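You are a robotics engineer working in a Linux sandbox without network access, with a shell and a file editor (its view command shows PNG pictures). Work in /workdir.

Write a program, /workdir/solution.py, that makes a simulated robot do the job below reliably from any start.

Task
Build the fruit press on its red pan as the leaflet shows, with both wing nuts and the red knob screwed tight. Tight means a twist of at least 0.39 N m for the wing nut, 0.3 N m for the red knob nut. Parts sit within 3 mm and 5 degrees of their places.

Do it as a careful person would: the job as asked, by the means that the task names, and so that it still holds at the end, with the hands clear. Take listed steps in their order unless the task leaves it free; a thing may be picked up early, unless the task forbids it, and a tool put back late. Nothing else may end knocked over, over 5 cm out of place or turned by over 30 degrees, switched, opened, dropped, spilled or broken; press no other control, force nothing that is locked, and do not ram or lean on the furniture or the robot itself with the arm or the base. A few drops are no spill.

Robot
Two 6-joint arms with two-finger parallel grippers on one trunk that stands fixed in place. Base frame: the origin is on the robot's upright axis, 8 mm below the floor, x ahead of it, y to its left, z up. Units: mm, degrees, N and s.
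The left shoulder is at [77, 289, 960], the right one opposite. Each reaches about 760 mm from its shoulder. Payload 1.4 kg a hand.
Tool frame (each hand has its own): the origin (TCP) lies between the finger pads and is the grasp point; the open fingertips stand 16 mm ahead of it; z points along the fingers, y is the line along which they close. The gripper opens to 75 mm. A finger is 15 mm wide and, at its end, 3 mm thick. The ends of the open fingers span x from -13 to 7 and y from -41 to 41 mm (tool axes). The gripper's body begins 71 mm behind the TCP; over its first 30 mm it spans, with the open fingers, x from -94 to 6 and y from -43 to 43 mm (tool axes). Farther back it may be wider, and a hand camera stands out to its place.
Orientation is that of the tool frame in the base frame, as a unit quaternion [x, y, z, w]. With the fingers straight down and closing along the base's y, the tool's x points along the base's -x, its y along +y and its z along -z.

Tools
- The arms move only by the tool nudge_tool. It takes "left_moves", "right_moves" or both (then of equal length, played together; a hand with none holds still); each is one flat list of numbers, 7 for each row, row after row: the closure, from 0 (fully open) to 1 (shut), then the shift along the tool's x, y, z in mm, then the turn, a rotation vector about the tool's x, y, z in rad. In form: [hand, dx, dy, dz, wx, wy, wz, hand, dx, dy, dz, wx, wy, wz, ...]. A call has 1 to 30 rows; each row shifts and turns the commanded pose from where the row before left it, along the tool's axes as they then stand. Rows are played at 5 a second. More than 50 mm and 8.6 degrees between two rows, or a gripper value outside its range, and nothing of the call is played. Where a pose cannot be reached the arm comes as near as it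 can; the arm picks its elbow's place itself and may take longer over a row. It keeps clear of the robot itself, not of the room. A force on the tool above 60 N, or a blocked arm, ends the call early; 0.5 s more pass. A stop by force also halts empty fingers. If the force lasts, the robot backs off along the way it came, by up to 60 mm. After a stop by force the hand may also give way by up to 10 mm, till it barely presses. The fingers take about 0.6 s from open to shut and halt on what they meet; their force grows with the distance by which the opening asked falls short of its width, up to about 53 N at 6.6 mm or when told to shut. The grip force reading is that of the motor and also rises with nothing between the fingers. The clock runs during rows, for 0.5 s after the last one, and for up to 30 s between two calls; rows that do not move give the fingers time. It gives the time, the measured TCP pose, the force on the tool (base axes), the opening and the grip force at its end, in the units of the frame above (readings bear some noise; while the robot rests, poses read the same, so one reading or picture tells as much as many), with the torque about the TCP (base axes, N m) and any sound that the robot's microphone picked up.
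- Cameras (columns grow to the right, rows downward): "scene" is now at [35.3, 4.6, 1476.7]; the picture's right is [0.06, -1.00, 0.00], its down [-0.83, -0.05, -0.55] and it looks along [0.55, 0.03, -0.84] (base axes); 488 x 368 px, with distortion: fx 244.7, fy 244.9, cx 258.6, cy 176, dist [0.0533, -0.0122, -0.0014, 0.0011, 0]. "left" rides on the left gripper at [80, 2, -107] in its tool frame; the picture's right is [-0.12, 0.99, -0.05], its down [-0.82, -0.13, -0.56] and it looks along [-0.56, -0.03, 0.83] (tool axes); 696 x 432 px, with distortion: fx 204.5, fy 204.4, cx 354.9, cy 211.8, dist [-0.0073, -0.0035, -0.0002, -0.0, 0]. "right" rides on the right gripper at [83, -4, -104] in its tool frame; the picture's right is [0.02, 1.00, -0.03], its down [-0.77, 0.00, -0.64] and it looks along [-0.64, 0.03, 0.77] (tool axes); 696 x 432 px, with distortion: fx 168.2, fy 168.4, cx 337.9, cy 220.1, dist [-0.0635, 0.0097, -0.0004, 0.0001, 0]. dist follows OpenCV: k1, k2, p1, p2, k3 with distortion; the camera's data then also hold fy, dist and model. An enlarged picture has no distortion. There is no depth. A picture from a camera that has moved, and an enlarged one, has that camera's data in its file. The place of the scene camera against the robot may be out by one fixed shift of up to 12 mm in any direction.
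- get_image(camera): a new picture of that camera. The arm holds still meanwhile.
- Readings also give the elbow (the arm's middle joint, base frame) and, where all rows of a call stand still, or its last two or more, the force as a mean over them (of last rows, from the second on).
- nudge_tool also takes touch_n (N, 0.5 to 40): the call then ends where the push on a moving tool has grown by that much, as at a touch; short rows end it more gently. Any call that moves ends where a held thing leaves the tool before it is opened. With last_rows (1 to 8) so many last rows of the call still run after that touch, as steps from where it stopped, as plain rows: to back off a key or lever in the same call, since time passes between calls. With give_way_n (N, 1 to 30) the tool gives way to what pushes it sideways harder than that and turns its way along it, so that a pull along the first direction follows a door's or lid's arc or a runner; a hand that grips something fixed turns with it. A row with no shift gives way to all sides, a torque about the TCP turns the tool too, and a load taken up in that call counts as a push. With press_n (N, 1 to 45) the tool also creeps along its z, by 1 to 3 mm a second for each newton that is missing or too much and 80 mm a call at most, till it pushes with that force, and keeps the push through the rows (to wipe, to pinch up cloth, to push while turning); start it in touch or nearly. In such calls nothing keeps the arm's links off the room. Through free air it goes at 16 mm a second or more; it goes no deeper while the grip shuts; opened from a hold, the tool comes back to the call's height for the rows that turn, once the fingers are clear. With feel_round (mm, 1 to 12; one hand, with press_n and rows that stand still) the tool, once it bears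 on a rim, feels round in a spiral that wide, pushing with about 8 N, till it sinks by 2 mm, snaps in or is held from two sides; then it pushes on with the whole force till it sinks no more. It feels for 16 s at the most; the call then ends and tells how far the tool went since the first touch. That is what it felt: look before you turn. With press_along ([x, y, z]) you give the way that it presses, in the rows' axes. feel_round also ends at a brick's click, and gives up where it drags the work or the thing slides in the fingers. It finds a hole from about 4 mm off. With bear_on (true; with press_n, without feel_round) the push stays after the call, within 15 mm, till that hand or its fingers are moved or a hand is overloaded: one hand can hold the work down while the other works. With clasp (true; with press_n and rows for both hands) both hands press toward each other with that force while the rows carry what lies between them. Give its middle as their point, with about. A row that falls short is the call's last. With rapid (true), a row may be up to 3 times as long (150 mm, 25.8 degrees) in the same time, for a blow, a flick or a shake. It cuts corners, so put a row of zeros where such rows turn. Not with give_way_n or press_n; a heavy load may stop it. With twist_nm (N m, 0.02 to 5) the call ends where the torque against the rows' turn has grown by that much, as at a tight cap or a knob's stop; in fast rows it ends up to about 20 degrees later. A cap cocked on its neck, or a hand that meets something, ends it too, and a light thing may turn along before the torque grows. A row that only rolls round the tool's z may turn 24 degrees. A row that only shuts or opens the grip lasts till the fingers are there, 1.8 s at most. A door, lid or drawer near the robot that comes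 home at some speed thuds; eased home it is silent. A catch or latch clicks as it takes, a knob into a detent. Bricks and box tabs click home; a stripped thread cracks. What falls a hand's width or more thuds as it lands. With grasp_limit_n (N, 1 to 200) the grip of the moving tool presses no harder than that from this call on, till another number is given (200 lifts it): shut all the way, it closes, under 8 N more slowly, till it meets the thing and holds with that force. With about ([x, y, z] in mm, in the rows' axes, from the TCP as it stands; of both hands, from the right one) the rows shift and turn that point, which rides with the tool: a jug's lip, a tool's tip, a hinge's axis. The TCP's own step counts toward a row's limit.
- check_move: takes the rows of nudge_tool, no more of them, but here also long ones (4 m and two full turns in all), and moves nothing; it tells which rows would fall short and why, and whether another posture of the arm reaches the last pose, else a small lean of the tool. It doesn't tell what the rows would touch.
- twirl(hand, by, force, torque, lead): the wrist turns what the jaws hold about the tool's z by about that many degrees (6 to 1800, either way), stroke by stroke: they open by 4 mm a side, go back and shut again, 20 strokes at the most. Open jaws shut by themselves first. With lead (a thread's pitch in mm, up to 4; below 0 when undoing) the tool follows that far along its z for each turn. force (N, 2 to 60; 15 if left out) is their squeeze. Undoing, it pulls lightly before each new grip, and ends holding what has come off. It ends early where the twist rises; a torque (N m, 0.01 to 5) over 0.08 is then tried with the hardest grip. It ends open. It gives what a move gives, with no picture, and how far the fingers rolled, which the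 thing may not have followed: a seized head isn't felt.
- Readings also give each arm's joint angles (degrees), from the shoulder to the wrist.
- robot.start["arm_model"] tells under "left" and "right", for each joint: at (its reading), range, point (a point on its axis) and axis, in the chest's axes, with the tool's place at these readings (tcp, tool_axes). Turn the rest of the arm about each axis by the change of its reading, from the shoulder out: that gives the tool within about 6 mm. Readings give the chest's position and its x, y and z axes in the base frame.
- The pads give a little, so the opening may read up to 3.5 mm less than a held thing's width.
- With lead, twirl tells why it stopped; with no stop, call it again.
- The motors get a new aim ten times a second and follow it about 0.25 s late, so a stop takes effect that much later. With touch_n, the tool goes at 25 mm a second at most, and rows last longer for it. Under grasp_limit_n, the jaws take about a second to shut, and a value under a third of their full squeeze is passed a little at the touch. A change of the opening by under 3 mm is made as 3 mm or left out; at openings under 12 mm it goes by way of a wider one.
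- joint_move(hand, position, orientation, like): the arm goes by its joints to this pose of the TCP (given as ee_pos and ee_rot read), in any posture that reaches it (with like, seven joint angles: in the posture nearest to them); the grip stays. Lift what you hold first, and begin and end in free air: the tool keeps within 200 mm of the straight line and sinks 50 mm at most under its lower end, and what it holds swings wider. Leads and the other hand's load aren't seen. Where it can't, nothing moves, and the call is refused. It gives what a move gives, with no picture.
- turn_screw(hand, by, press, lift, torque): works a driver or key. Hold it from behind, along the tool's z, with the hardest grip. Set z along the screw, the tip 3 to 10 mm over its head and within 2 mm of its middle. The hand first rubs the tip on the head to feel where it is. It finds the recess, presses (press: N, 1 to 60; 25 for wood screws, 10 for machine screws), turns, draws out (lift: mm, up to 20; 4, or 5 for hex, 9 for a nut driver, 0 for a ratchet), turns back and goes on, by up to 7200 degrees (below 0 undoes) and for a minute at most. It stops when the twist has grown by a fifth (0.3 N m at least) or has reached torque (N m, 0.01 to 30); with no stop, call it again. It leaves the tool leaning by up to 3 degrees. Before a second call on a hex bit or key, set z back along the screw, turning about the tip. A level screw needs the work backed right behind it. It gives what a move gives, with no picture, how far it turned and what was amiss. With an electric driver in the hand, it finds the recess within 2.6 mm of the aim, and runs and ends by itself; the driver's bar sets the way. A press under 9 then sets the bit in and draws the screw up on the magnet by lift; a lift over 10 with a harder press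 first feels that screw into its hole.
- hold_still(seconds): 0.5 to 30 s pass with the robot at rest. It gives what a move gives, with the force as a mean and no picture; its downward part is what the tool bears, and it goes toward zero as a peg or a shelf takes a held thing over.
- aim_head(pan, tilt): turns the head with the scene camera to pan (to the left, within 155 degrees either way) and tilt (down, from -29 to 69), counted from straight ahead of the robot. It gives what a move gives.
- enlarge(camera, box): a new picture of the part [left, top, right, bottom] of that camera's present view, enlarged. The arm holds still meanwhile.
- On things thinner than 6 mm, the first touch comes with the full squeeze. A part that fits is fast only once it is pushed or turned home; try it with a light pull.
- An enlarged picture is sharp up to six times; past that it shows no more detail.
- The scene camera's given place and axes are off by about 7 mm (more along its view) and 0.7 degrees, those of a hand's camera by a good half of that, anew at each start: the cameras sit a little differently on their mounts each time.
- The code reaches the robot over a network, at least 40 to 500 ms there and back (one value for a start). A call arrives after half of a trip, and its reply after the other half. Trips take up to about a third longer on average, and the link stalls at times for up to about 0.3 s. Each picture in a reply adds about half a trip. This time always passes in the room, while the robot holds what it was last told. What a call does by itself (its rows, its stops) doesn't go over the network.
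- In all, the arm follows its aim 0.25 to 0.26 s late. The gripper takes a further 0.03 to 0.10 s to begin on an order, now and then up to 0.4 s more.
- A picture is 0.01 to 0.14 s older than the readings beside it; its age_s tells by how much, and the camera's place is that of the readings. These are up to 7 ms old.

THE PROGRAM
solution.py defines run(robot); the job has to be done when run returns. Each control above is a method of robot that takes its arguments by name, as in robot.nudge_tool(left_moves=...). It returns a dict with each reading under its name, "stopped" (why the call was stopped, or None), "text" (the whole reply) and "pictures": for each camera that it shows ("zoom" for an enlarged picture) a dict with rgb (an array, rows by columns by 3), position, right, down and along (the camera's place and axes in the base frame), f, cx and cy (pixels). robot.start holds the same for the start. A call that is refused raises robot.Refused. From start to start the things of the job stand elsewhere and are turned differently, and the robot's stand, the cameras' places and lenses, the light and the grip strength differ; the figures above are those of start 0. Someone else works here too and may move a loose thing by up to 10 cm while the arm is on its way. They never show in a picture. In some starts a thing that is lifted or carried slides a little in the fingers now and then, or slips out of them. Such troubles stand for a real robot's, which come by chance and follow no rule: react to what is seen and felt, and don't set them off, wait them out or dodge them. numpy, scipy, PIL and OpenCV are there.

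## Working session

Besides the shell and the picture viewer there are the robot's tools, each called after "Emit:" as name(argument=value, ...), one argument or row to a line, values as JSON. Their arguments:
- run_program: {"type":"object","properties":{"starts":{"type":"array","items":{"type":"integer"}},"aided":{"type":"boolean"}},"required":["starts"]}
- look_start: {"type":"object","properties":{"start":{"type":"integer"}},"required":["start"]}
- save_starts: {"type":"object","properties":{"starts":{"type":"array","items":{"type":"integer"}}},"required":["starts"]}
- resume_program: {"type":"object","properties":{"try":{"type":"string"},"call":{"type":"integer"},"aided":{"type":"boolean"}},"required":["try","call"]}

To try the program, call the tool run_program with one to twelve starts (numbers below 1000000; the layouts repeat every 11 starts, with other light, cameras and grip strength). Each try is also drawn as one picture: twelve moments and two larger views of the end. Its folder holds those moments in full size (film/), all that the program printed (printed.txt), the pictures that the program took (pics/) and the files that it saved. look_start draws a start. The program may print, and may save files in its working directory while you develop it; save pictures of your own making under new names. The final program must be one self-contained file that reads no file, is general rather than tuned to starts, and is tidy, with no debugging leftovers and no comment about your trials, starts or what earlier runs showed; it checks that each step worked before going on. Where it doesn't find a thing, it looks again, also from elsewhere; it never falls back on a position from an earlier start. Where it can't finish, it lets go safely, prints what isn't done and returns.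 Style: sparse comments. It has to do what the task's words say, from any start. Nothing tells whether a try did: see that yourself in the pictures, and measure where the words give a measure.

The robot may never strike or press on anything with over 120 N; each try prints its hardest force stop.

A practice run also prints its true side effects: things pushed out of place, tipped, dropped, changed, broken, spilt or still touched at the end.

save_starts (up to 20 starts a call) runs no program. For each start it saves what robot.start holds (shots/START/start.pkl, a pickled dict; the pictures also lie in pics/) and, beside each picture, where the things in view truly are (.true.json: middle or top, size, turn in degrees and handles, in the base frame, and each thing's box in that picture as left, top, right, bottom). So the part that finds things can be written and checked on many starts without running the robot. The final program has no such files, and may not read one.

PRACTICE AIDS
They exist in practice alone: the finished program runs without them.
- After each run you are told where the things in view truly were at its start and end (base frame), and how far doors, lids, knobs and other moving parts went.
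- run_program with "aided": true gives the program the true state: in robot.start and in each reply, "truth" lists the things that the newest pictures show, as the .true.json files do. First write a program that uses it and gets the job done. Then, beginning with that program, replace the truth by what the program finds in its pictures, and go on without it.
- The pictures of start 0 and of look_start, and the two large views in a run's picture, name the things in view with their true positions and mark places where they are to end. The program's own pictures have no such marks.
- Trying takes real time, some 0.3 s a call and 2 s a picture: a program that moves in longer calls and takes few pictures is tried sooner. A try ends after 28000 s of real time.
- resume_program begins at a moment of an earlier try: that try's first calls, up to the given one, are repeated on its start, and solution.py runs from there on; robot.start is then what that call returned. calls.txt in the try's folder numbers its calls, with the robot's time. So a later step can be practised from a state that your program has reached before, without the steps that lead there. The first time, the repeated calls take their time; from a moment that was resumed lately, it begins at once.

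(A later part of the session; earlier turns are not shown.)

```bash
cd /workdir && cat src/fit.py src/shapes.py; cat dev/hook.py tmp/t13.py tmp/x1.py
```

```text
EDGE = 7.0
BINS = 12


def contrast(gx, gy, nx, ny):
    across, along = gx * nx + gy * ny, gy * nx - gx * ny
    return np.maximum(np.sqrt((across ** 2).sum(axis=-1)) - np.sqrt((along ** 2).sum(axis=-1)), 0)


class Edges:
    """The edges of a view, shrunk by half octaves."""

    def __init__(self, view, level):
        shrink = 2 ** (-level / 2)
        rgb = cv2.GaussianBlur(view.rgb, (0, 0), 0.4 / shrink) if level else view.rgb
        size = tuple(int(n * shrink) for n in rgb.shape[1::-1])
        rgb = cv2.warpAffine(rgb, np.eye(2, 3) * shrink, size)
        valid = cv2.warpAffine(view.valid.astype(np.uint8), np.eye(2, 3) * shrink, size, flags=cv2.INTER_NEAREST)
        self.view = View(rgb, view.f * shrink, view.centre * shrink, view.pose, valid > 0)
        tone = cv2.GaussianBlur(np.sqrt(rgb.astype(np.float32) + 6) * 22, (0, 0), 0.8)
        self.slopes = [cv2.Scharr(tone, -1, dx, 1 - dx, scale=0.06) for dx in (1, 0)]

    @staticmethod
    def of(view, point, per_mm):
        """The edges at a scale that shows the point with no more than about per_mm pixels a millimetre."""
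        level = int(np.clip(round(2 * np.log2(view.f / max(view.project(point)[1], 30) / per_mm)), 0, 8))
        if level not in view.cache:
            view.cache[level] = Edges(view, level)
        view.cache[level].view.pose = view.pose
        return view.cache[level]

    def normals(self, points, tangents):
        uv = self.view.project(points)[0]
        way = self.view.project(points + 0.1 * tangents)[0] - uv
        return uv, unit(way[:, ::-1] * [1, -1] + 1e-9)

    def nearest(self, uv, normal, width):
        """Offset along each normal to the likeliest edge within about width pixels, and how clear that edge is."""
        offsets = np.arange(-int(4.4 * width) - 2, int(4.4 * width) + 3) / 2
        spots = uv[:, None] + offsets[:, None] * normal[:, None]
        side = (normal[:, ::-1] * [1.2, -1.2])[:, None]
        gx, gy = [sum(cv2.remap(g, (spots + k * side).astype(np.float32), None, cv2.INTER_LINEAR) for k in (-1, 0, 1)) / 3
                  for g in self.slopes]
        size = contrast(gx, gy, normal[:, 0, None, None], normal[:, 1, None, None])
        size = ndimage.convolve1d(size, [0.25, 0.5, 0.25], axis=1)
        before, here, after = size[:, :-2], size[:, 1:-1], size[:, 2:]
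        peak = (here > before) & (here >= after)
        places = offsets[1:-1] + peak * (before - after) / np.minimum(before + after - 2 * here, -1e-6) / 4
        clear = peak * here ** 2 / (here ** 2 + EDGE ** 2)
        best = np.arange(len(uv)), (clear * here ** 0.3 * np.exp(-0.5 * (places / width) ** 2)).argmax(axis=1)
        return places[best], clear[best]

    def evidence(self):
        """For each direction, how much more of an edge lies at each pixel than around it."""
        gx, gy = self.slopes
        xx, xy, yy = [cv2.GaussianBlur((a * b).sum(axis=2), (0, 0), 0.7) for a, b in ((gx, gx), (gx, gy), (gy, gy))]
        angle, size = np.arctan2(2 * xy, xx - yy) / 2, np.hypot(2 * xy, xx - yy)
        v, u = np.indices(size.shape, np.float32)
        clear = size / (size + EDGE ** 2) * ndimage.binary_erosion(self.view.valid, iterations=3)
        for k in (-1, 1):
            clear *= size >= cv2.remap(size, u + k * np.cos(angle), v + k * np.sin(angle), cv2.INTER_LINEAR)
        maps = []
        for k in range(BINS):
            own = (clear * np.clip(1.7 - np.abs(wrap(angle - k * np.pi / BINS, np.pi)) * BINS / np.pi, 0, 1)).astype(np.float32)
            near = np.minimum(3 * cv2.GaussianBlur(own, (0, 0), 1.2), 1)
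            maps.append(np.uint8(120 * (near - cv2.blur(near, (17, 17)) + 1) + 0.5))
        return maps


def visible(shape, place, view, blocks=()):
    """The points and directions of the shape's lines that the view shows, and their share of those facing it."""
    eye = apply(inv(place), view.eye)
    points, tangents = shape.outline(eye)
    facing = ~shape.hides(points, eye, -0.35)
    points, tangents = apply(place, points[facing]), tangents[facing] @ place[:3, :3].T
    uv, depth = view.project(points)
    seen = view.inside(uv, 4) & (depth > 25)
    for other, at in [*view.blocks, *blocks]:
        if seen.any():
            back = inv(at)
            seen[seen] = ~other.hides(apply(back, points[seen]), apply(back, view.eye), -0.2)
    return points[seen], tangents[seen], seen.mean() if len(seen) else 0.0


def scan(shape, places, views, cell, count=0, axes=np.eye(3)[:2], blocks=(), most=80):
    """How well the shape's lines meet edges, for each place shifted by up to count cells along both axes."""
    size = 2 * count + 1
    total = np.zeros((len(places), size, size), np.float32)
    for view in views:
        edges = Edges.of(view, places[0][:3, 3], 1.7 / cell)
        small = edges.view
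        lens = np.array([[small.f, 0, small.centre[0]], [0, small.f, small.centre[1]], [0, 0, 1]]) @ view.pose[:3, :3].T
        warp = np.c_[lens @ axes.T * cell, np.zeros(3)]
        for sheet, place in zip(total, places):
            points, tangents, share = visible(shape, place, view, blocks)
            pick = np.unique(np.linspace(0, len(points) - 1, min(len(points), most)).astype(int))
            normal = edges.normals(points[pick], tangents[pick])[1]
            bins = np.round(np.arctan2(normal[:, 1], normal[:, 0]) * BINS / np.pi).astype(int) % BINS
            votes = np.zeros((size, size), np.float32)
            for corner, k in zip((points[pick] - view.eye - count * cell * axes.sum(axis=0)) @ lens.T, bins):
                warp[:, 2] = corner
                votes += cv2.warpPerspective(edges.evidence[k], warp, (size, size), borderValue=120,
                                             flags=cv2.INTER_LINEAR | cv2.WARP_INVERSE_MAP)
            if len(pick):
                sheet += (votes / len(pick) / 120 - 1) * share
    return total / len(views)


def peaks(scores, places, cell, number, axes=np.eye(3)[:2]):
    """The best separate maxima of a scan, as scores and places."""
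    best, count = scores.max(axis=0), scores.shape[1] // 2
    rows, columns = np.nonzero(best == ndimage.maximum_filter(best, 5))
    order = np.argsort(-best[rows, columns])[:number]
    return [(best[j, i], nudged(places[scores[:, j, i].argmax()], np.r_[(np.array([i, j]) - count) * cell @ axes, 0, 0, 0]))
            for j, i in zip(rows[order], columns[order])]


def hunches(shape, places, views, cell, count, number, blocks, axes=np.eye(3)[:2]):
    """Starting places for fits, from a scan around the given ones."""
    scores = scan(shape, places, views, cell, count, axes, blocks, 110)
    scores -= 0.003 * np.hypot(*np.mgrid[-count:count + 1, -count:count + 1])
    return [place for _, place in peaks(scores, places, cell, number, axes)]


class Fit(NamedTuple):
    pose: np.ndarray
    quality: float
    seen: float
    size: float


def refine(shape, place, views, spread, blocks=(), widths=(2, 1.2, 0.7, 0.4), frame=None, prior=None):
    """Fits the shape's lines to the views' edges. Spread is how far the place may stray from the prior,
    as shifts and turns in the frame's axes; a seventh number lets the size change too."""
    prior = place if prior is None else prior
    frame = pose(place[:3, 3]) if frame is None else frame
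    firm = np.r_[spread, 1e-6][:7] ** -2.0
    to_frame = np.kron(np.eye(2), frame[:3, :3].T)
    size, quality, seen = 1.0, 0.0, 0.0
    for width in widths:
        sights = []
        for view in views:
            points, tangents, share = visible(shape, place, view, blocks)
            depth = view.project(points)[1]
            bands = np.log(depth.max(initial=1) / depth) // 0.5
            for band in np.unique(bands) if len(points) >= 8 else ():
                some = bands == band
                sights.append((Edges.of(view, points[some].mean(axis=0), 2.5 / width), apply(inv(place), points[some]),
                               tangents[some] @ place[:3, :3], share * some.mean(), min(1, 150 / len(points))))
        for _ in range(3):
            stray = np.r_[to_frame @ gap(place @ inv(prior) @ frame, frame), size - 1]
            lhs, rhs, marks = np.diag(firm), -firm * stray, []
            for edges, points, tangents, share, worth in sights:
                points, view = apply(place, points * size), edges.view
                uv, normal = edges.normals(points, tangents @ place[:3, :3].T)
                per_mm = view.f / view.project(points)[1]
                reach = max(1.2, width * np.median(per_mm))
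                offset, clear = edges.nearest(uv, normal, reach)
                push = np.c_[normal, -((uv - view.centre) * normal).sum(axis=1) / view.f] @ view.pose[:3, :3].T * per_mm[:, None]
                slope = np.c_[np.c_[push, np.cross(points - frame[:3, 3], push)] @ to_frame.T,
                              ((points - place[:3, 3]) * push).sum(axis=1)]
                weight = worth * clear / (offset ** 2 + (0.6 * reach) ** 2)
                lhs += slope.T @ (slope * weight[:, None])
                rhs += slope.T @ (weight * offset)
                marks.append([share * np.mean(clear * np.exp(-0.5 * (offset / max(0.8, 0.5 * reach)) ** 2)), share])
            step = np.linalg.solve(lhs, rhs)
            place = frame @ nudged(np.eye(4), step[:6]) @ inv(frame) @ place
            size += step[6]
            if marks:
                quality, seen = np.sum(marks, axis=0)
                quality /= seen
    return Fit(place, quality, seen, size)


def merit(fit):
    return fit.quality * fit.seen / (fit.seen + 0.5)


def likeliest(shape, starts, views, spread, blocks, **options):
    """The best of the fits from several places, with a little favour for the first."""
    fits = [refine(shape, start, views, spread, blocks, **options) for start in starts]
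    return max(fits, key=lambda fit: merit(fit) + 0.015 * (fit is fits[0]))


ROD, ROD_TOP, PAN_FLOOR, TRAY = 88.55, 164.0, 17.0, 5.2


def pan_shape():
    def rim(inset, z):
        arc = polygon(51 - inset, z, 24)[:7] + [65.2, 26.2, 0]
        return np.vstack([arc, arc[::-1] * [-1, 1, 1], arc * [-1, -1, 1], arc[::-1] * [1, -1, 1]])

    shape = Shape(4)
    shape.solid(rim(0, -PAN_FLOOR), rim(0, 0))
    shape.loops(rim(0, 10.5), rim(0, -7))
    edges = [rim(0, 0), rim(0, 10.5), rim(3.3, 10.5), rim(6, 0)]
    corners = [0, 3, 6, 7, 10, 13, 14, 17, 20, 21, 24, 27]
    for a, b in zip(corners, np.roll(corners, 1)):
        shape.solid(*[edge[[a, b]] for edge in edges])
    for x in (-ROD, ROD):
        shape.round([x, 0, 0], [x, 0, ROD_TOP], 4.6)
        for radius, z in (4.6, 0), (4.6, 146), (3.7, ROD_TOP):
            shape.circle(radius, z, (x, 0))
    return shape


def add_eyes(shape, radius, height, neck, root):
    for side in (-1, 1):
        shape.post(radius, 0, height, (side * ROD, 0), 5.2)
        low, high = [oblong(side * root, side * (ROD - np.sqrt(radius ** 2 - neck ** 2)), -neck, neck, z) for z in (0, height)]
        shape.solid(low, high)
        shape.lines([*low[::2], *high[::2]], [*low[1::2], *high[1::2]])


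def band_shape(inner, outer, eye_height, pockets):
    shape = Shape()
    edges = [octagon(apothem, z) for apothem in (inner, outer) for z in (0, 16.3)]
    shape.loops(*edges)
    shape.lines([*edges[0], *edges[2]], [*edges[1], *edges[3]])
    for k in range(8):
        shape.solid(*[edge[[k - 1, k]] for edge in edges])
        if pockets:
            shape.loops(turned(oblong(46, 58.4, -16.5, 16.5, 16.3), k * np.pi / 4))
    add_eyes(shape, 11.1, eye_height, 6.3, outer)
    return shape


def stave_shape():
    shape = Shape()
    low, high = [oblong(-15.8, 15.8, -5.5, 5.5, z) for z in (2.7, 90.4)]
    foot, top = [oblong(-14, 14, -3.8, 3.8, z) for z in (0, 93.1)]
    shape.solid(foot, low, high, top)
    shape.loops(low, high, top)
    shape.lines(low, high)
    return shape


def turned_shape(step, *posts, bore=0):
    shape = Shape(step)
    for post in posts:
        shape.post(*post, bore=bore)
    return shape


def beam_shape():
    shape = turned_shape(3, (15.7, 0, 21.5), (11.1, 64.4, 68.3))
    add_eyes(shape, 12, 14, 9.8, 12.3)
    shape.round([0, 0, 21.5], [0, 0, 64.4], 7.2)
    shape.prism(square(5.6, 68.3), square(5.25, 81))
    shape.round([0, 0, 81], [0, 0, 92], 3.5)
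    shape.circle(2.9, 92)
    return shape


def nut_shape():
    shape = turned_shape(1.5, (9.4, 0, 12.1), bore=4.9)
    wing = np.array([[9, 0, 3.2], [19.2, 0, 10.2], [21, 0, 22], [13, 0, 22], [9, 0, 12.4]])
    for angle in (0, np.pi):
        shape.prism(turned(wing - [0, 2.05, 0], angle), turned(wing + [0, 2.05, 0], angle))
    return shape


def handle_shape():
    shape = Shape(2)
    shape.prism(square(11.9, 0), square(11.9, 12.4))
    shape.loops(square(6.6, 12.4))
    for way in polygon(1, 0, 4):
        shape.round(11.9 * way + 7.2 * UP, 37 * way + 7.2 * UP, 4.1)
        shape.post(7.25, 3.6, 11, 43.8 * way[:2])
        shape.solid(polygon(7.25, 11, 12, 43.8 * way), polygon(3.7, 14.6, 12, 43.8 * way))
        shape.circle(3.7, 14.6, 43.8 * way[:2])
    return shape


SHAPES = {
    "pan": pan_shape(),
    "ring": band_shape(43.4, 61, 10.3, True),
    "hoop": band_shape(59.2, 61.9, 16, False),
    "stave": stave_shape(),
    "long sleeve": turned_shape(2, (8.75, 0, 60.4), bore=5.15),
    "short sleeve": turned_shape(2, (8.75, 0, 41.5), bore=5.15),
    "plate": turned_shape(3, (42.1, 0, 13.2), (18.5, 15, 18.7), (10.2, 19, 122.6)),
    "beam": beam_shape(),
    "nut": nut_shape(),
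    "handle": handle_shape(),
    "knob": turned_shape(1.5, (8, 0, 7), (15, 7, 18.2)),
}
SYMMETRY = {"pan": 2, "ring": 2, "hoop": 2, "stave": 2, "beam": 2, "nut": 2, "handle": 4}
TIPPED = {"stave": [(90, 0), (90, 90)], "long sleeve": [(90, 0)], "short sleeve": [(90, 0)], "plate": [(106, 0)],
          "beam": [(95, 0)], "nut": [(109, 0), (90, 0)], "knob": [(45, 0), (90, 0)]}
REVERSIBLE = ("stave", "long sleeve", "short sleeve")


def finger_shape():
    """The finger on the tool's +y side with the jaws shut."""
    shape = Shape()
    cuts = [np.array([[back, inner, z], [5.5, inner, z], [5.5, front, z], [max(back, -12), front, z], [back, rear, z]])
            for z, back, inner, front, rear in [(15.5, -7, 0, 3, 3), (0, -20.5, 0, 5, 4), (-12, -31, 0, 9, 5),
                                                (-35, -54, 1, 20, 8), (-46, -72, 2, 27, 12), (-52, -98, 2, 30, 20),
                                                (-70, -98, 2, 30, 20)]]
    for a, b in zip(cuts, cuts[1:]):
        shape.solid(a, b)
    return shape


def palm_shape(camera):
    shape = Shape(7)
    shape.solid(oblong(-95, 6, -44, 44, -56), oblong(-95, 6, -44, 44, -90))
    shape.solid(oblong(-95, -70, -17, 17, -90), oblong(-95, -70, -17, 17, -112))
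    shape.round([-44, 0, -90], [-44, 0, -180], 30)
    x, y, z = camera
    shape.solid(*[oblong(x - 14, x + 18, y - 14, y + 14, z + dz) for dz in (4, -30)])
    shape.solid(*[oblong(-20, x, min(y, 0) - 12, max(y, 0) + 12, z + dz) for dz in (-10, -24)])
    return shape


FINGER = finger_shape()
LINK = Shape()
LINK.solid(polygon(28, -45, 6), polygon(52, 0, 6), polygon(28, 45, 6))
MIRROR = np.diag([1.0, -1, 1, 1])


def jaws(tool, width):
    return [(FINGER, tool @ side @ pose([0, width / 2, 0])) for side in (np.eye(4), MIRROR)]
import pickle, time, traceback, os
np.set_printoptions(precision=1, suppress=True, linewidth=220)
LOG = open('log.txt', 'w', buffering=1); T0 = time.time()
class Spy:
    def __init__(s, robot, n=0): s._r, s.start, s.Refused, s.n, s.t, s.truth = robot, robot.start, robot.Refused, n, 0, None
    def __getattr__(s, name):
        def call(**k):
            r = getattr(s._r, name)(**k); s.n += 1; s.t = r.get('time_s', s.t); s.last = r
            if r.get('truth'): s.truth = r['truth']
            extra = [l for l in r['text'].split('\n') if not l.startswith(('time_s', 'left_', 'right_', 'chest', 'head pan', 'left joints', 'right joints', 'truth'))]
            if name not in ('enlarge', 'get_image') and (r.get('stopped') or extra): log('  !!', name, r.get('stopped'), str(extra)[:300])
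            return r
        return call
SPY = None
def log(*a): print(f'{SPY.n:4d} {SPY.t:5.0f} {time.time()-T0:5.0f}', *a, file=LOG)
def pg(a, b):
    g = gap(a, b); return f'{g[:3]}{np.degrees(g[3:])}'
def after(cls, name, fn):
    old = getattr(cls, name)
    def new(s, *a, **k):
        r = old(s, *a, **k); fn(s, r, *a); return r
    setattr(cls, name, new)
def vd(v): return dict(jpg=cv2.imencode('.jpg', v.rgb, [1, 93])[1], f=v.f, centre=v.centre, pose=v.pose)
def state(job):
    w, rig = job.world, job.rig; m = job.move
    return dict(n=SPY.n, scene=rig.scene, lens=rig.lens, arms={h: {k: v for k, v in a.__dict__.items() if k not in ('rig', 'palm')} for h, a in rig.arms.items()},
        world={k: getattr(w, k) for k in ('size', 'table', 'clutter', 'flats', 'plinth', 'clearings', 'letdowns')}, homes=[t.home for t in w.things], last=job.last and job.last.thing in w.things and mv(w, job.last), things=[(t.kind, t.pose, t.seat and tuple(t.seat)) for t in w.things], grip=job.grip, spot=job.spot,
        move=m and mv(w, m))
def mv(w, m): return (m.cost, m.arm.hand, w.things.index(m.thing), tuple(m.grasp), *m[4:])
def save(job, tag=''):
    pickle.dump(state(job), open(f'state{SPY.n}.pkl', 'wb')); log('STATE', SPY.n, tag)
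def restore(robot, S):
    job = Job.__new__(Job); rig = job.rig = Rig.__new__(Rig); w = job.world = World(); rig.robot, rig.scene, rig.lens, rig.arms, rig.reply = robot, S['scene'], S['lens'], {}, None
    for h, d in S['arms'].items():
        a = rig.arms[h] = Arm.__new__(Arm); a.__dict__.update(d); a.rig = rig; a.palm = palm_shape(a.mount[:3, 3])
    w.__dict__.update(S['world']); w.resize(w.size)
    for k, p, s in S['things']:
        t = Thing(k, w.shapes[k], p); w.things.append(t)
        t.seat = s and min((x for g in seats(w.size) for x in g if x.kind == k), key=lambda x: norm(x.place[:3, 3] - s[1][:3, 3]))
    m = S['move']; job.move = m and Move(m[0], rig.arms[m[1]], w.things[m[2]], Grasp(*m[3]), *m[4:]); job.grip = S['grip']; job.spot = S.get('spot'); job.eyes = Eyes(rig, w)
    m = S.get('last'); job.last = Move(m[0], rig.arms[m[1]], w.things[m[2]], Grasp(*m[3]), *m[4:]) if m else None
    for t, h in zip(w.things, S.get('homes', [])): t.home = h
    return job
JOB = None; VIEWS = []
def keep(tag, thing, fit):
    if os.path.exists(f'look{SPY.n}_{tag}.pkl'): return
    pickle.dump(dict(views=[vd(v) for v in VIEWS], state=state(JOB), thing=JOB.world.things.index(thing), fit=tuple(fit), truth=SPY.truth), open(f'look{SPY.n}_{tag}.pkl', 'wb'))
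def qual(fit): return f'q{fit.quality:.2f} s{fit.seen:.1f}'
def _look(s, r, *a): VIEWS[:] = r
after(Eyes, 'look', _look)
after(Eyes, 'survey', lambda s, r: log('survey size %.3f' % s.world.size, len(s.world.things)))
after(Job, 'survey', lambda s, r: save(s, 'surveyed'))
after(Job, 'fill', lambda s, r, *a: save(s))
after(Screwing, 'run', lambda s, r, *a: save(s.job))
after(Job, 'recover', lambda s, r: save(s, 'recovered'))
def before(cls, name, fn):
    old = getattr(cls, name)
    def new(s, *a, **k):
        fn(s, *a); return old(s, *a, **k)
    setattr(cls, name, new)
def _trouble(s, msg):
    Exception.__init__(s, msg); log('TROUBLE', msg, [f.name for f in traceback.extract_stack()[-8:-1] if f.name != 'new']); print(SPY.n, msg[:70])
Trouble.__init__ = _trouble
before(Job, 'recover', lambda s: save(s, 'to recover'))
def _seek(s, spots, views):
    if spots: log('  SEEK', np.array(spots)); pickle.dump(dict(views=[vd(v) for v in views], state=state(s), thing=0, fit=(None,) * 4, truth=SPY.truth), open(f'look{SPY.n}_seek.pkl', 'wb'))
before(Job, 'seek', _seek)
_find = World.find
def find(s, kinds, views, *a):
    n = len(s.things); _find(s, kinds, views, *a)
    if a[1] < 0.45 and kinds not in ALIKE[:3] or len(a) > 3:
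        for t in s.things[n:]:
            s.things.remove(t); log('  FOUND', t.kind, t.at, 'up %.2f' % t.pose[2, 2], 'least', a[1], qual(s.pin_down(t.kind, t.pose, views))); s.things.append(t)
World.find = find
after(Eyes, 'anchor', lambda s, r, v: log('    anchor', qual(r), pg(r.pose, s.world.pan.pose)))
after(World, 'move_press', lambda s, r, p: log('    PRESS MOVED', p[:3, 3], np.degrees(yaw_of(p)).round(1)))
after(Eyes, 'in_hand', lambda s, r, a, t, v: (log('    in_hand', qual(r), pg(inv(a.tool()) @ r.pose, inv(a.tool()) @ t.pose)), keep('hand', t, r)))
after(Eyes, 'standing', lambda s, r, t, *a: (log('    standing', qual(r), pg(r.pose, t.pose)), keep('stand', t, r)))
after(Eyes, 'seated', lambda s, r, t, p, *a: (log('  SEATED', t.kind, qual(r), pg(inv(s.world.pan.pose) @ r.pose, p)), keep('seat', t, r)))
after(Planner, 'next_move', lambda s, r, *a: log('MOVE', r[0].thing.kind, r[0].thing.at, r[0].arm.hand, 'direct' if r[1] else 'STAGE', f'cost {r[0].cost:.1f} tilt {np.degrees(np.arcsin(-r[0].grasp.tool[2,0])):.0f} w {r[0].grasp.width:.1f} short {r[0].short:.1f}'))
after(Job, 'pick', lambda s, r, m: log('    gripped', m.arm.width, m.arm.miss(), m.arm.force))
after(Job, 'aim', lambda s, r, *a: log('    aimed', s.move.arm.miss(), s.move.arm.force))
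after(Job, 'sink', lambda s, r, h, *a: log(f'    sink {h:.1f}', s.move.arm.miss(), s.move.arm.force, s.move.arm.width))
after(Arm, 'shake', lambda s, r, *a: log('    SHAKEN'))
def tr(name): return [(t['centre'], t.get('yaw')) for t in SPY.truth or [] if name in t['name']]
after(Screwing, '__init__', lambda s, r, *a: log('SCREW', s.thing.kind, s.arm.hand, np.degrees(s.sweep[2:])))
after(Job, 'descend', lambda s, r, a, *k: log('    descended', pg(a.goal, a.tool()), a.force))
after(Screwing, 'tighten', lambda s, r: log('    held', s.holder.width, pg(s.holder.goal, s.holder.tool()), s.holder.force))
after(Screwing, 'swing', lambda s, r, *a: log(f'    swing {np.degrees(s.azimuth):.0f}', pg(s.arm.goal, s.arm.tool()), s.arm.force, f'tw {s.twist():.2f} w', s.arm.width, 'H', gap(s.holder.goal, s.holder.tool())[[0, 1, 5]] * [1, 1, 57.3]))
after(Screwing, 'stroke', lambda s, r, *a: log('  STROKE', r, pg(inv(s.world.pan.pose) @ s.thing.pose, s.thing.seat.place)))
after(Screwing, 'look', lambda s, r: log('    pan', tr('pan')))
def begin(robot, resume=None):
    global SPY, JOB
    import glob
    S = resume and pickle.load(open(resume, 'rb'))
    if not S and robot.start['time_s'] > 1:
        Q = {h: fused_joints(h, robot.start) for h in SIDE}
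        A = [pickle.load(open(p, 'rb')) for p in sorted(glob.glob('/workdir/runs/*/state*.pkl'), reverse=True)]
        D = [max(np.abs(a['q'] - Q[h]).max() for h, a in S['arms'].items()) for S in A]; S = A[np.argmin(D)]
        print('state', S['n'], min(D)); assert min(D) < 0.01
    SPY = Spy(robot, S['n'] if S else 0)
    JOB = restore(SPY, S) if S else Job(SPY)
    return JOB
def run(robot):
    job=begin(robot); w=job.world
    try:
        if not w.things: job.persist(job.survey)
        elif job.last or job.move: job.recover()
        for group in seats(w.size):
            kind=group[0].kind; P=Planner(job.rig,w,kind); todo=[]
            for s in group:
                own=[t for t in w.of(kind) if t.seat and np.allclose(t.seat.place,s.place)]
                if not own: todo.append(s)
                elif kind in TIGHT and gap(own[0].pose,w.pan.pose@s.place)[2]>1.5: own[0].seat=s; job.persist(lambda: finish(job,P,s))
            for seat in P.order(todo): job.persist(lambda: finish(job,P,seat))
        print('ALL DONE',SPY.n,SPY.t)
        if 'extra' in globals(): extra(job)
        job.free_hands()
    except Exception as e:
        log(traceback.format_exc()); print('FAILED',repr(e)); save(job)
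    if w.things:
        V=job.eyes.look(apply(w.pan.pose,w.press().corners)); keep('end',w.pan,Fit(w.pan.pose,0,0,1))
def extra(job):
    w=job.world
    for t,top in (w.of('nut')[0],0.7),(w.of('nut')[1],0.7),(w.of('knob')[0],1.3),(w.of('nut')[0],1.5):
        S=Screwing(job,t); S.take_places(); S.holder.open_to(0,1)
        for k in range(2):
            start,S.grasp=S.next_grip(); S.swing(start,opening=S.gape); S.arm.trim(); S.arm.open_to(0,2); out=[]
            while S.azimuth>S.sweep.low-0.1 and S.twist()<top:
                S.swing(S.azimuth-0.09,3); out.append('%.0f:%.2f'%(np.degrees(start-S.azimuth-S.follow()[1]),S.twist()))
            done=S.twist()>=top
            S.azimuth+=S.follow()[1]; S.arm.goal=S.arm.tool(); S.swing(S.azimuth); out.append('rest %.0f:%.2f'%(np.degrees(start-S.azimuth-S.follow()[1]),S.twist()))
            print(t.kind,S.arm.width,' '.join(out)); S.arm.open_to(S.gape,1); S.look()
            if done: break
        S.leave()
```

```bash
cd /workdir && cat dev/ed.py dev/util.py dev/look.py dev/lg.sh; head -c 3000 runs/027_start3/log.txt; ls runs/027_start6 | head -30; ls runs/027_start6/pics | head -80
```

```text
def sub(f,a,b):
    f=f if '/' in f else f'/workdir/src/{f}.py'
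    s=open(f).read(); assert s.count(a)==1,(f,a,s.count(a)); open(f,'w').write(s.replace(a,b))
def cut(f,a,b,new):
    """replace from marker a up to (not including) marker b"""
    f=f if '/' in f else f'/workdir/src/{f}.py'
    s=open(f).read(); assert s.count(a)==1,(f,a,s.count(a)); i=s.index(a); j=s.index(b,i+1) if b else len(s); open(f,'w').write(s[:i]+new+s[j:])
import sys,pickle; sys.path.insert(0,'/workdir/dev')
from lib import *
np.set_printoptions(precision=1,suppress=True,linewidth=200)
def mkview(d): return View(d['rgb'],d['f'],d['centre'],d['pose'],d['valid'])
def bright(im,g=0.7): return np.clip(255*(im/255.)**g,0,255).astype(np.uint8)
def sheet(ims,cols,out='/workdir/tmp/a.png',sc=1):
    ims=[cv2.resize(i,None,fx=sc,fy=sc,interpolation=cv2.INTER_AREA if sc<1 else cv2.INTER_CUBIC) if sc!=1 else i for i in ims]
    H=max(i.shape[0] for i in ims);W=max(i.shape[1] for i in ims)
    m=np.zeros((H*((len(ims)+cols-1)//cols),W*cols,3),np.uint8)
    for j,i in enumerate(ims): m[j//cols*H:j//cols*H+i.shape[0],j%cols*W:j%cols*W+i.shape[1]]=i
    cv2.imwrite(out,m[...,::-1])
def label(im,t): cv2.putText(im,t,(4,16),0,0.5,(0,0,0),3); cv2.putText(im,t,(4,16),0,0.5,(255,255,0),1); return im
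def ortho(v,O,ex,ey,xr,yr,ppm,step=10,g=0.7):
    xs=np.arange(xr[0],xr[1],1/ppm); ys=np.arange(yr[1],yr[0],-1/ppm)
    P=np.array(O)+xs[None,:,None]*np.array(ex)+ys[:,None,None]*np.array(ey)
    uv=v.project(P)[0].astype(np.float32); im=bright(cv2.remap(v.rgb,uv[...,0],uv[...,1],cv2.INTER_CUBIC),g); o=im.copy()
    for x in range(int(np.ceil(xr[0]/step))*step,int(xr[1]),step):
        u=int(round((x-xr[0])*ppm)); cv2.line(o,(u,0),(u,len(ys)),(255,0,255) if x==0 else (0,255,255),1)
    for y in range(int(np.ceil(yr[0]/step))*step,int(yr[1]),step):
        w=int(round((yr[1]-y)*ppm)); cv2.line(o,(0,w),(len(xs),w),(255,0,255) if y==0 else (0,255,255),1)
    im=cv2.addWeighted(im,.68,o,.32,0); k=step*(1 if step*ppm>=30 else 2)
    for x in range(int(np.ceil(xr[0]/k))*k,int(xr[1]),k): cv2.putText(im,str(x),(int((x-xr[0])*ppm)-8,len(ys)-4),0,0.38,(255,255,0),1)
    for y in range(int(np.ceil(yr[0]/k))*k,int(yr[1]),k): cv2.putText(im,str(y),(1,int((yr[1]-y)*ppm)+4),0,0.38,(255,255,0),1)
    return im
def load(s):
    D=pickle.load(open(f'/workdir/runs/009_start{s}/data.pkl','rb')); views=[]
    for d in D['views']:
        v=mkview(d['v']); a=D['state']['arms'][d['h']]; T=v.pose@inv(a['mount']); v.blocks=jaws(T,75)+[(palm_shape([0,0,-300]),T)]; views.append(v)
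    return D,mkview(D['scene']),views
def overlay(v,things,blocks=(),crop=None,size=None,col=(0,255,255)):
    im=bright(v.rgb,.8); U=[v.project(visible(s,T,v,[b for b in list(things)+list(blocks) if b[1] is not T])[0])[0] for s,T in things]; uv=np.vstack(U); lo=np.zeros(2,int); k=1
    if crop and len(uv): lo=np.maximum(uv.min(0)-crop,0).astype(int); hi=(uv.max(0)+crop).astype(int); im=im[lo[1]:hi[1],lo[0]:hi[0]]
    if size: k=size/max(im.shape[:2]); im=cv2.resize(im,None,fx=k,fy=k,interpolation=cv2.INTER_CUBIC if k>1 else cv2.INTER_AREA)
    im=np.ascontiguousarray(im)
    for q in ((uv-lo+.5)*k-.5): cv2.circle(im,tuple((q*16).astype(int)),13,col,-1,cv2.LINE_AA,4)
    return im
def plot(series,H=130,W=1200):
    ims=[]
    for name,ys in series:
        ys=np.atleast_2d(ys); lo,hi=ys.min()-1e-6,ys.max()+1e-6; im=np.full((H,W,3),255,np.uint8); im[-1]=0
        for y,c in zip(ys,[(200,0,0),(0,0,220),(0,150,0),(0,0,0)]):
            P=np.c_[np.linspace(5,W-5,len(y)),(hi-y)/(hi-lo)*(H-10)+5].astype(np.int32); cv2.polylines(im,[P],False,c,1,cv2.LINE_AA)
            for p in P: cv2.circle(im,tuple(map(int,p)),2,c,-1)
        ims.append(label(im,f'{name} {lo:.2f}..{hi:.2f}'))
    sheet(ims,1)
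def offline(s):
    D=pickle.load(open(f'/workdir/runs/009_start{s}/data.pkl','rb')); W=pickle.load(open(f'/workdir/tmp/w{s}.pkl','rb'))
    class R: start=D['start']
    rig=Rig(R)
    for h,a in rig.arms.items():
        for k in 'offset','base','mount': setattr(a,k,D['state']['arms'][h][k])
    rig.scene=D['state']['scene']; rig.rebase(W['change'])
    w=World(); w.resize(W['size']); w.table=W['table']; w.things=[Thing(k,w.shapes[k],p) for k,p in W['things']]
    w.clutter=W['clutter']; w.tidy(); sv=mkview(D['scene']); sv.rebase(W['change']); w.find_flats(sv); w.sv=sv; w.plinth=pose([[154.8,154.1,155.4,147.9,158.3,156.9,154.3,153.2,160.5,163.1,162.6][s],0,857])
    if s==8: [setattr(t,'pose',upright([620,-420,w.table],0)) for t in w.things if t.at[0]>=820]
    return rig,w
import os; os.environ['OPENBLAS_NUM_THREADS']='1'
import sys; sys.path.insert(0,'/workdir/dev')
from util import *
import lib
_src=open('/workdir/dev/hook.py').read()
exec(_src[_src.index('def restore'):_src.index('JOB = None')]); exec(_src[_src.index('def pg'):_src.index('def after')])
def getlook(path):
    D=pickle.load(open(path,'rb')); job=restore(None,D['state']); rig,w=job.rig,job.world
    blocks=[(PLINTH,w.plinth)]+[b for a in rig.arms.values() for b in a.blocks()]
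    views=[]
    for d in D['views']:
        v=View(cv2.imdecode(d['jpg'],1),d['f'],d['centre'],d['pose']); v.blocks=blocks; v.name=min(['scene','left','right'],key=lambda n:norm(rig.camera(n)[:3,3]-v.eye)); views.append(v)
    return D,job,views,w.things[D['thing']],Fit(*D['fit'])
def draw(path,size=640):
    D,job,views,t,fit=getlook(path); t.pose=fit.pose
    return [label(overlay(v,job.world.blocks(),v.blocks,size=size),v.name+' '+pg(v.pose,job.rig.camera(v.name))) for v in views]
if __name__=='__main__':
    ims=[i for p in sys.argv[2:] for i in draw(f'/workdir/runs/{sys.argv[1]}/look{p}.pkl',int(os.environ.get('SZ',620)))]
    sheet(ims,int(os.environ.get('COLS',3)))
cut -c1-135 /workdir/runs/$1/log.txt | grep -v "anchor\|STROKE F\|w [56][0-9]\.\|w 4[5-7]\.\| pan \[" | awk '{ if ($0 ~ /tw -?0\.0/) n++; else {if (n) print "   ... " n " free"; n=0; print}}'
  56    94   224 survey size 1.069 21
  56    94   224 STATE 56 surveyed
  56    94   225 MOVE ring [366.2 399.3 729.6] left direct cost 1.1 tilt 30 w 18.8 short 0.0
  62   137   249     standing q0.75 s1.3 [ 0.1 -0.2 -0.1][ 0.1 -0.1 -0.1]
  65   142   252     descended [0.1 0.4 0.5][-0.1  0.2  0.2] [-0.6  0.4  0.1]
  66   144   254     gripped 18.6 [-0.2  0.3  0.4] [-0.5 -0.7  0.4]
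  70   149   263     anchor q0.48 s1.2 [-0.6 -0.5  0. ][ 0.  -0.   0.3]
  70   149   265 Traceback (most recent call last):
  File "solution.py", line 2420, in run
    for seat in P.order(todo): job.persist(lambda: finish(job,P,seat))
                               ~~~~~~~~~~~^^^^^^^^^^^^^^^^^^^^^^^^^^^^
  File "solution.py", line 2131, in persist
    return step()
  File "solution.py", line 2420, in <lambda>
    for seat in P.order(todo): job.persist(lambda: finish(job,P,seat))
                                                   ~~~~~~^^^^^^^^^^^^
  File "solution.py", line 2268, in finish
    job.fill(planner, seat)
    ~~~~~~~~^^^^^^^^^^^^^^^
  File "solution.py", line 2309, in new
    r = old(s, *a, **k); fn(s, r, *a); return r
  File "solution.py", line 2051, in fill
    self.insert(seat)
    ~~~~~~~~~~~^^^^^^
  File "solution.py", line 2016, in insert
    if self.sight() > 4:
       ~~~~~~~~~~^^
  File "solution.py", line 1974, in sight
    fit = self.eyes.in_hand(arm, thing, views, scope)
  File "solution.py", line 2309, in new
    r = old(s, *a, **k); fn(s, r, *a); return r
                         ~~^^^^^^^^^^
TypeError: <lambda>() takes 5 positional arguments but 6 were given

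  70   149   265 STATE 70 
calls.txt
film
film.png
log.txt
look136_seek.pkl
look136_stand.pkl
look176_stand.pkl
look208_stand.pkl
look240_stand.pkl
look259_end.pkl
look93_seek.pkl
look93_stand.pkl
pics
printed.txt
solution.py
state121.pkl
state122.pkl
state160.pkl
state192.pkl
state224.pkl
state256.pkl
state77.pkl
000_left.json
000_left.png
000_right.json
000_right.png
000_scene.json
000_scene.png
006_left.json
006_left.png
008_left.json
008_left.png
011_left.json
011_left.png
013_left.json
013_left.png
016_left.json
016_left.png
018_left.json
018_left.png
021_left.json
021_left.png
023_left.json
023_left.png
026_left.json
026_left.png
029_left.json
029_left.png
031_left.json
031_left.png
035_right.json
035_right.png
038_right.json
038_right.png
040_right.json
040_right.png
043_right.json
043_right.png
045_right.json
045_right.png
048_right.json
048_right.png
051_right.json
051_right.png
053_right.json
053_right.png
056_right.json
056_right.png
059_right.json
059_right.png
061_right.json
061_right.png
064_zoom.json
064_zoom.png
065_zoom.json
065_zoom.png
066_zoom.json
066_zoom.png
067_zoom.json
067_zoom.png
068_zoom.json
068_zoom.png
069_zoom.json
069_zoom.png
070_zoom.json
070_zoom.png
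071_zoom.json
071_zoom.png
072_zoom.json
072_zoom.png
073_zoom.json
073_zoom.png
074_zoom.json
074_zoom.png
075_zoom.json
075_zoom.png
076_zoom.json
076_zoom.png
082_zoom.json
082_zoom.png
085_zoom.json
085_zoom.png
```

```bash
cd /workdir && head -c 1500 runs/027_start6/calls.txt; cat runs/027_start6/pics/006_left.json; cat runs/027_start6/pics/064_zoom.json; head -20 runs/027_start6/log.txt; sed -n 55,80p runs/027_start6/calls.txt | cut -c1-200
```

```text
1 5.1 s nudge_tool
2 8.5 s nudge_tool
3 12.9 s nudge_tool
4 13.2 s get_image
5 16.9 s nudge_tool
6 17.2 s get_image
7 21.3 s nudge_tool
8 21.6 s get_image
9 24.1 s nudge_tool
10 24.4 s get_image
11 27.9 s nudge_tool
12 28.2 s get_image
13 31.5 s nudge_tool
14 31.8 s get_image
15 37.7 s nudge_tool
16 38.0 s get_image
17 40.9 s nudge_tool
18 41.2 s get_image
19 44.9 s nudge_tool
20 45.2 s get_image
21 50.1 s nudge_tool
22 50.4 s get_image
23 52.8 s nudge_tool
24 53.0 s get_image
25 56.9 s nudge_tool
26 61.3 s nudge_tool
27 61.6 s get_image
28 65.4 s nudge_tool
29 65.7 s get_image
30 69.8 s nudge_tool
31 70.1 s get_image
32 72.6 s nudge_tool
33 72.9 s get_image
34 76.5 s nudge_tool
35 76.7 s get_image
36 80.1 s nudge_tool
37 80.4 s get_image
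38 86.4 s nudge_tool
39 86.7 s get_image
40 89.6 s nudge_tool
41 89.8 s get_image
42 93.6 s nudge_tool
43 93.8 s get_image
44 98.8 s nudge_tool
45 99.0 s get_image
46 101.4 s nudge_tool
47 101.7 s get_image
48 105.6 s nudge_tool
49 105.8 s enlarge
50 106.2 s enlarge
51 106.6 s enlarge
52 107.1 s enlarge
53 107.5 s enlarge
54 107.9 s enlarge
55 108.3 s enlarge
56 108.7 s enlarge
57 109.1 s enlarge
58 109.5 s enlarge
59 110.0 s enlarge
60 110.4 s enlarge
61 140.8 s enlarge
62 176.5 s nudge_tool
63 177.7 s nudge_tool
64 182.2 s nudge_tool
65 182.4 s enlarge
66 217.2 s nudge_tool
67 217.5 s enlarge
68 247.9 s enlarge
69 248.3 s enlarge
70 283.8 s nudge_tool
71 284.1 s enlarge
72 318.6 s nudge_tool
73 318.9 s enlarge
74 349.3 s enlarge
75 382.6 s{"position": [159.7, 487.3, 1175.2], "right": [0.4584, 0.706, 0.5399], "down": [0.2362, -0.6824, 0.6918], "along": [0.8568, -0.1896, -0.4796], "f": 235.3, "cx": 338.6, "cy": 221.7, "fy": 235.9, "dist": [-0.0754, 0.0356, -0.0009, 0.001, 0], "model": "radial", "age_s": 0.095}{"position": [28.4, -11.9, 1470.9], "right": [-0.1571, -0.9876, 0.0], "down": [-0.8631, 0.1373, -0.4859], "along": [0.4799, -0.0764, -0.874], "f": 1023.9, "cx": 1086.9, "cy": 530.0, "age_s": 0.1}  60   106   348   FOUND stave [ 443.7 -324.6  736.1] up 1.00 least 0.36 q0.46 s4.6
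  60   106   348   FOUND stave [ 411.1 -483.8  733.5] up 1.00 least 0.36 q0.46 s5.5
  60   106   348   FOUND stave [ 454.3 -354.7  735.8] up 1.00 least 0.36 q0.41 s4.2
  60   106   352   FOUND long sleeve [ 403.3 -532.2  727.9] up 1.00 least 0.36 q0.49 s4.2
  60   106   352 survey size 1.064 11
  61   106   417   FOUND knob [ 513.3 -303.4  750.4] up -0.09 least 0.42 q0.49 s5.0
  61   106   444   FOUND short sleeve [ 551.  -478.1  752.8] up -0.04 least 0.42 q0.57 s5.4
  61   106   444   FOUND short sleeve [ 527.2 -338.9  753.1] up -0.00 least 0.42 q0.46 s5.7
  77   387   902   !! nudge_tool stopped in row 13 (left hand): the arm was blocked; the commanded pose is now the measured one ['the left forearm leant on something, up to 18 N', 'stops so far: 1', 'stopped in row 13 (left hand): the arm was blocked; the commanded pose is now the measured one']
  77   387   902 TROUBLE the arm touched something ['persist', 'survey', 'seek', 'travel', 'run']
  77   387   902 STATE 77 to recover
  78   390   904   !! nudge_tool None ['stops so far: 1']
  79   392   905   !! nudge_tool None ['stops so far: 1']
  93   392   916     anchor q0.44 s3.0 [-0.2  0.2 -0. ][ 0.   0.  -0.2]
  93   392   917     standing q0.74 s1.5 [-1.3  0.8  1. ][ 0.1  0.2 -0.4]
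  93   392   917     standing q0.51 s2.0 [ 0.2 -0.2 -0. ][0.1 0.1 0.8]
  93   392   917     standing q0.56 s1.2 [ 1.1 -1.4  2.7][0.  0.2 1. ]
  93   392   917     standing q0.68 s1.6 [ 2.4 -1.7  2. ][0.2 0.2 0.3]
  93   392   917     standing q0.56 s3.0 [-0.2  0.   1.8][-0.3 -0.3 -1.8]
  93   392   917     standing q0.46 s2.5 [-0.   0.1 -0.7][0.2 0.  0. ]
55 108.3 s enlarge
56 108.7 s enlarge
57 109.1 s enlarge
58 109.5 s enlarge
59 110.0 s enlarge
60 110.4 s enlarge
61 140.8 s enlarge
62 176.5 s nudge_tool
63 177.7 s nudge_tool
64 182.2 s nudge_tool
65 182.4 s enlarge
66 217.2 s nudge_tool
67 217.5 s enlarge
68 247.9 s enlarge
69 248.3 s enlarge
70 283.8 s nudge_tool
71 284.1 s enlarge
72 318.6 s nudge_tool
73 318.9 s enlarge
74 349.3 s enlarge
75 382.6 s nudge_tool
76 383.8 s nudge_tool
77 387.1 s nudge_tool
78 390.3 s nudge_tool
79 391.5 s nudge_tool
80 391.8 s enlarge
```

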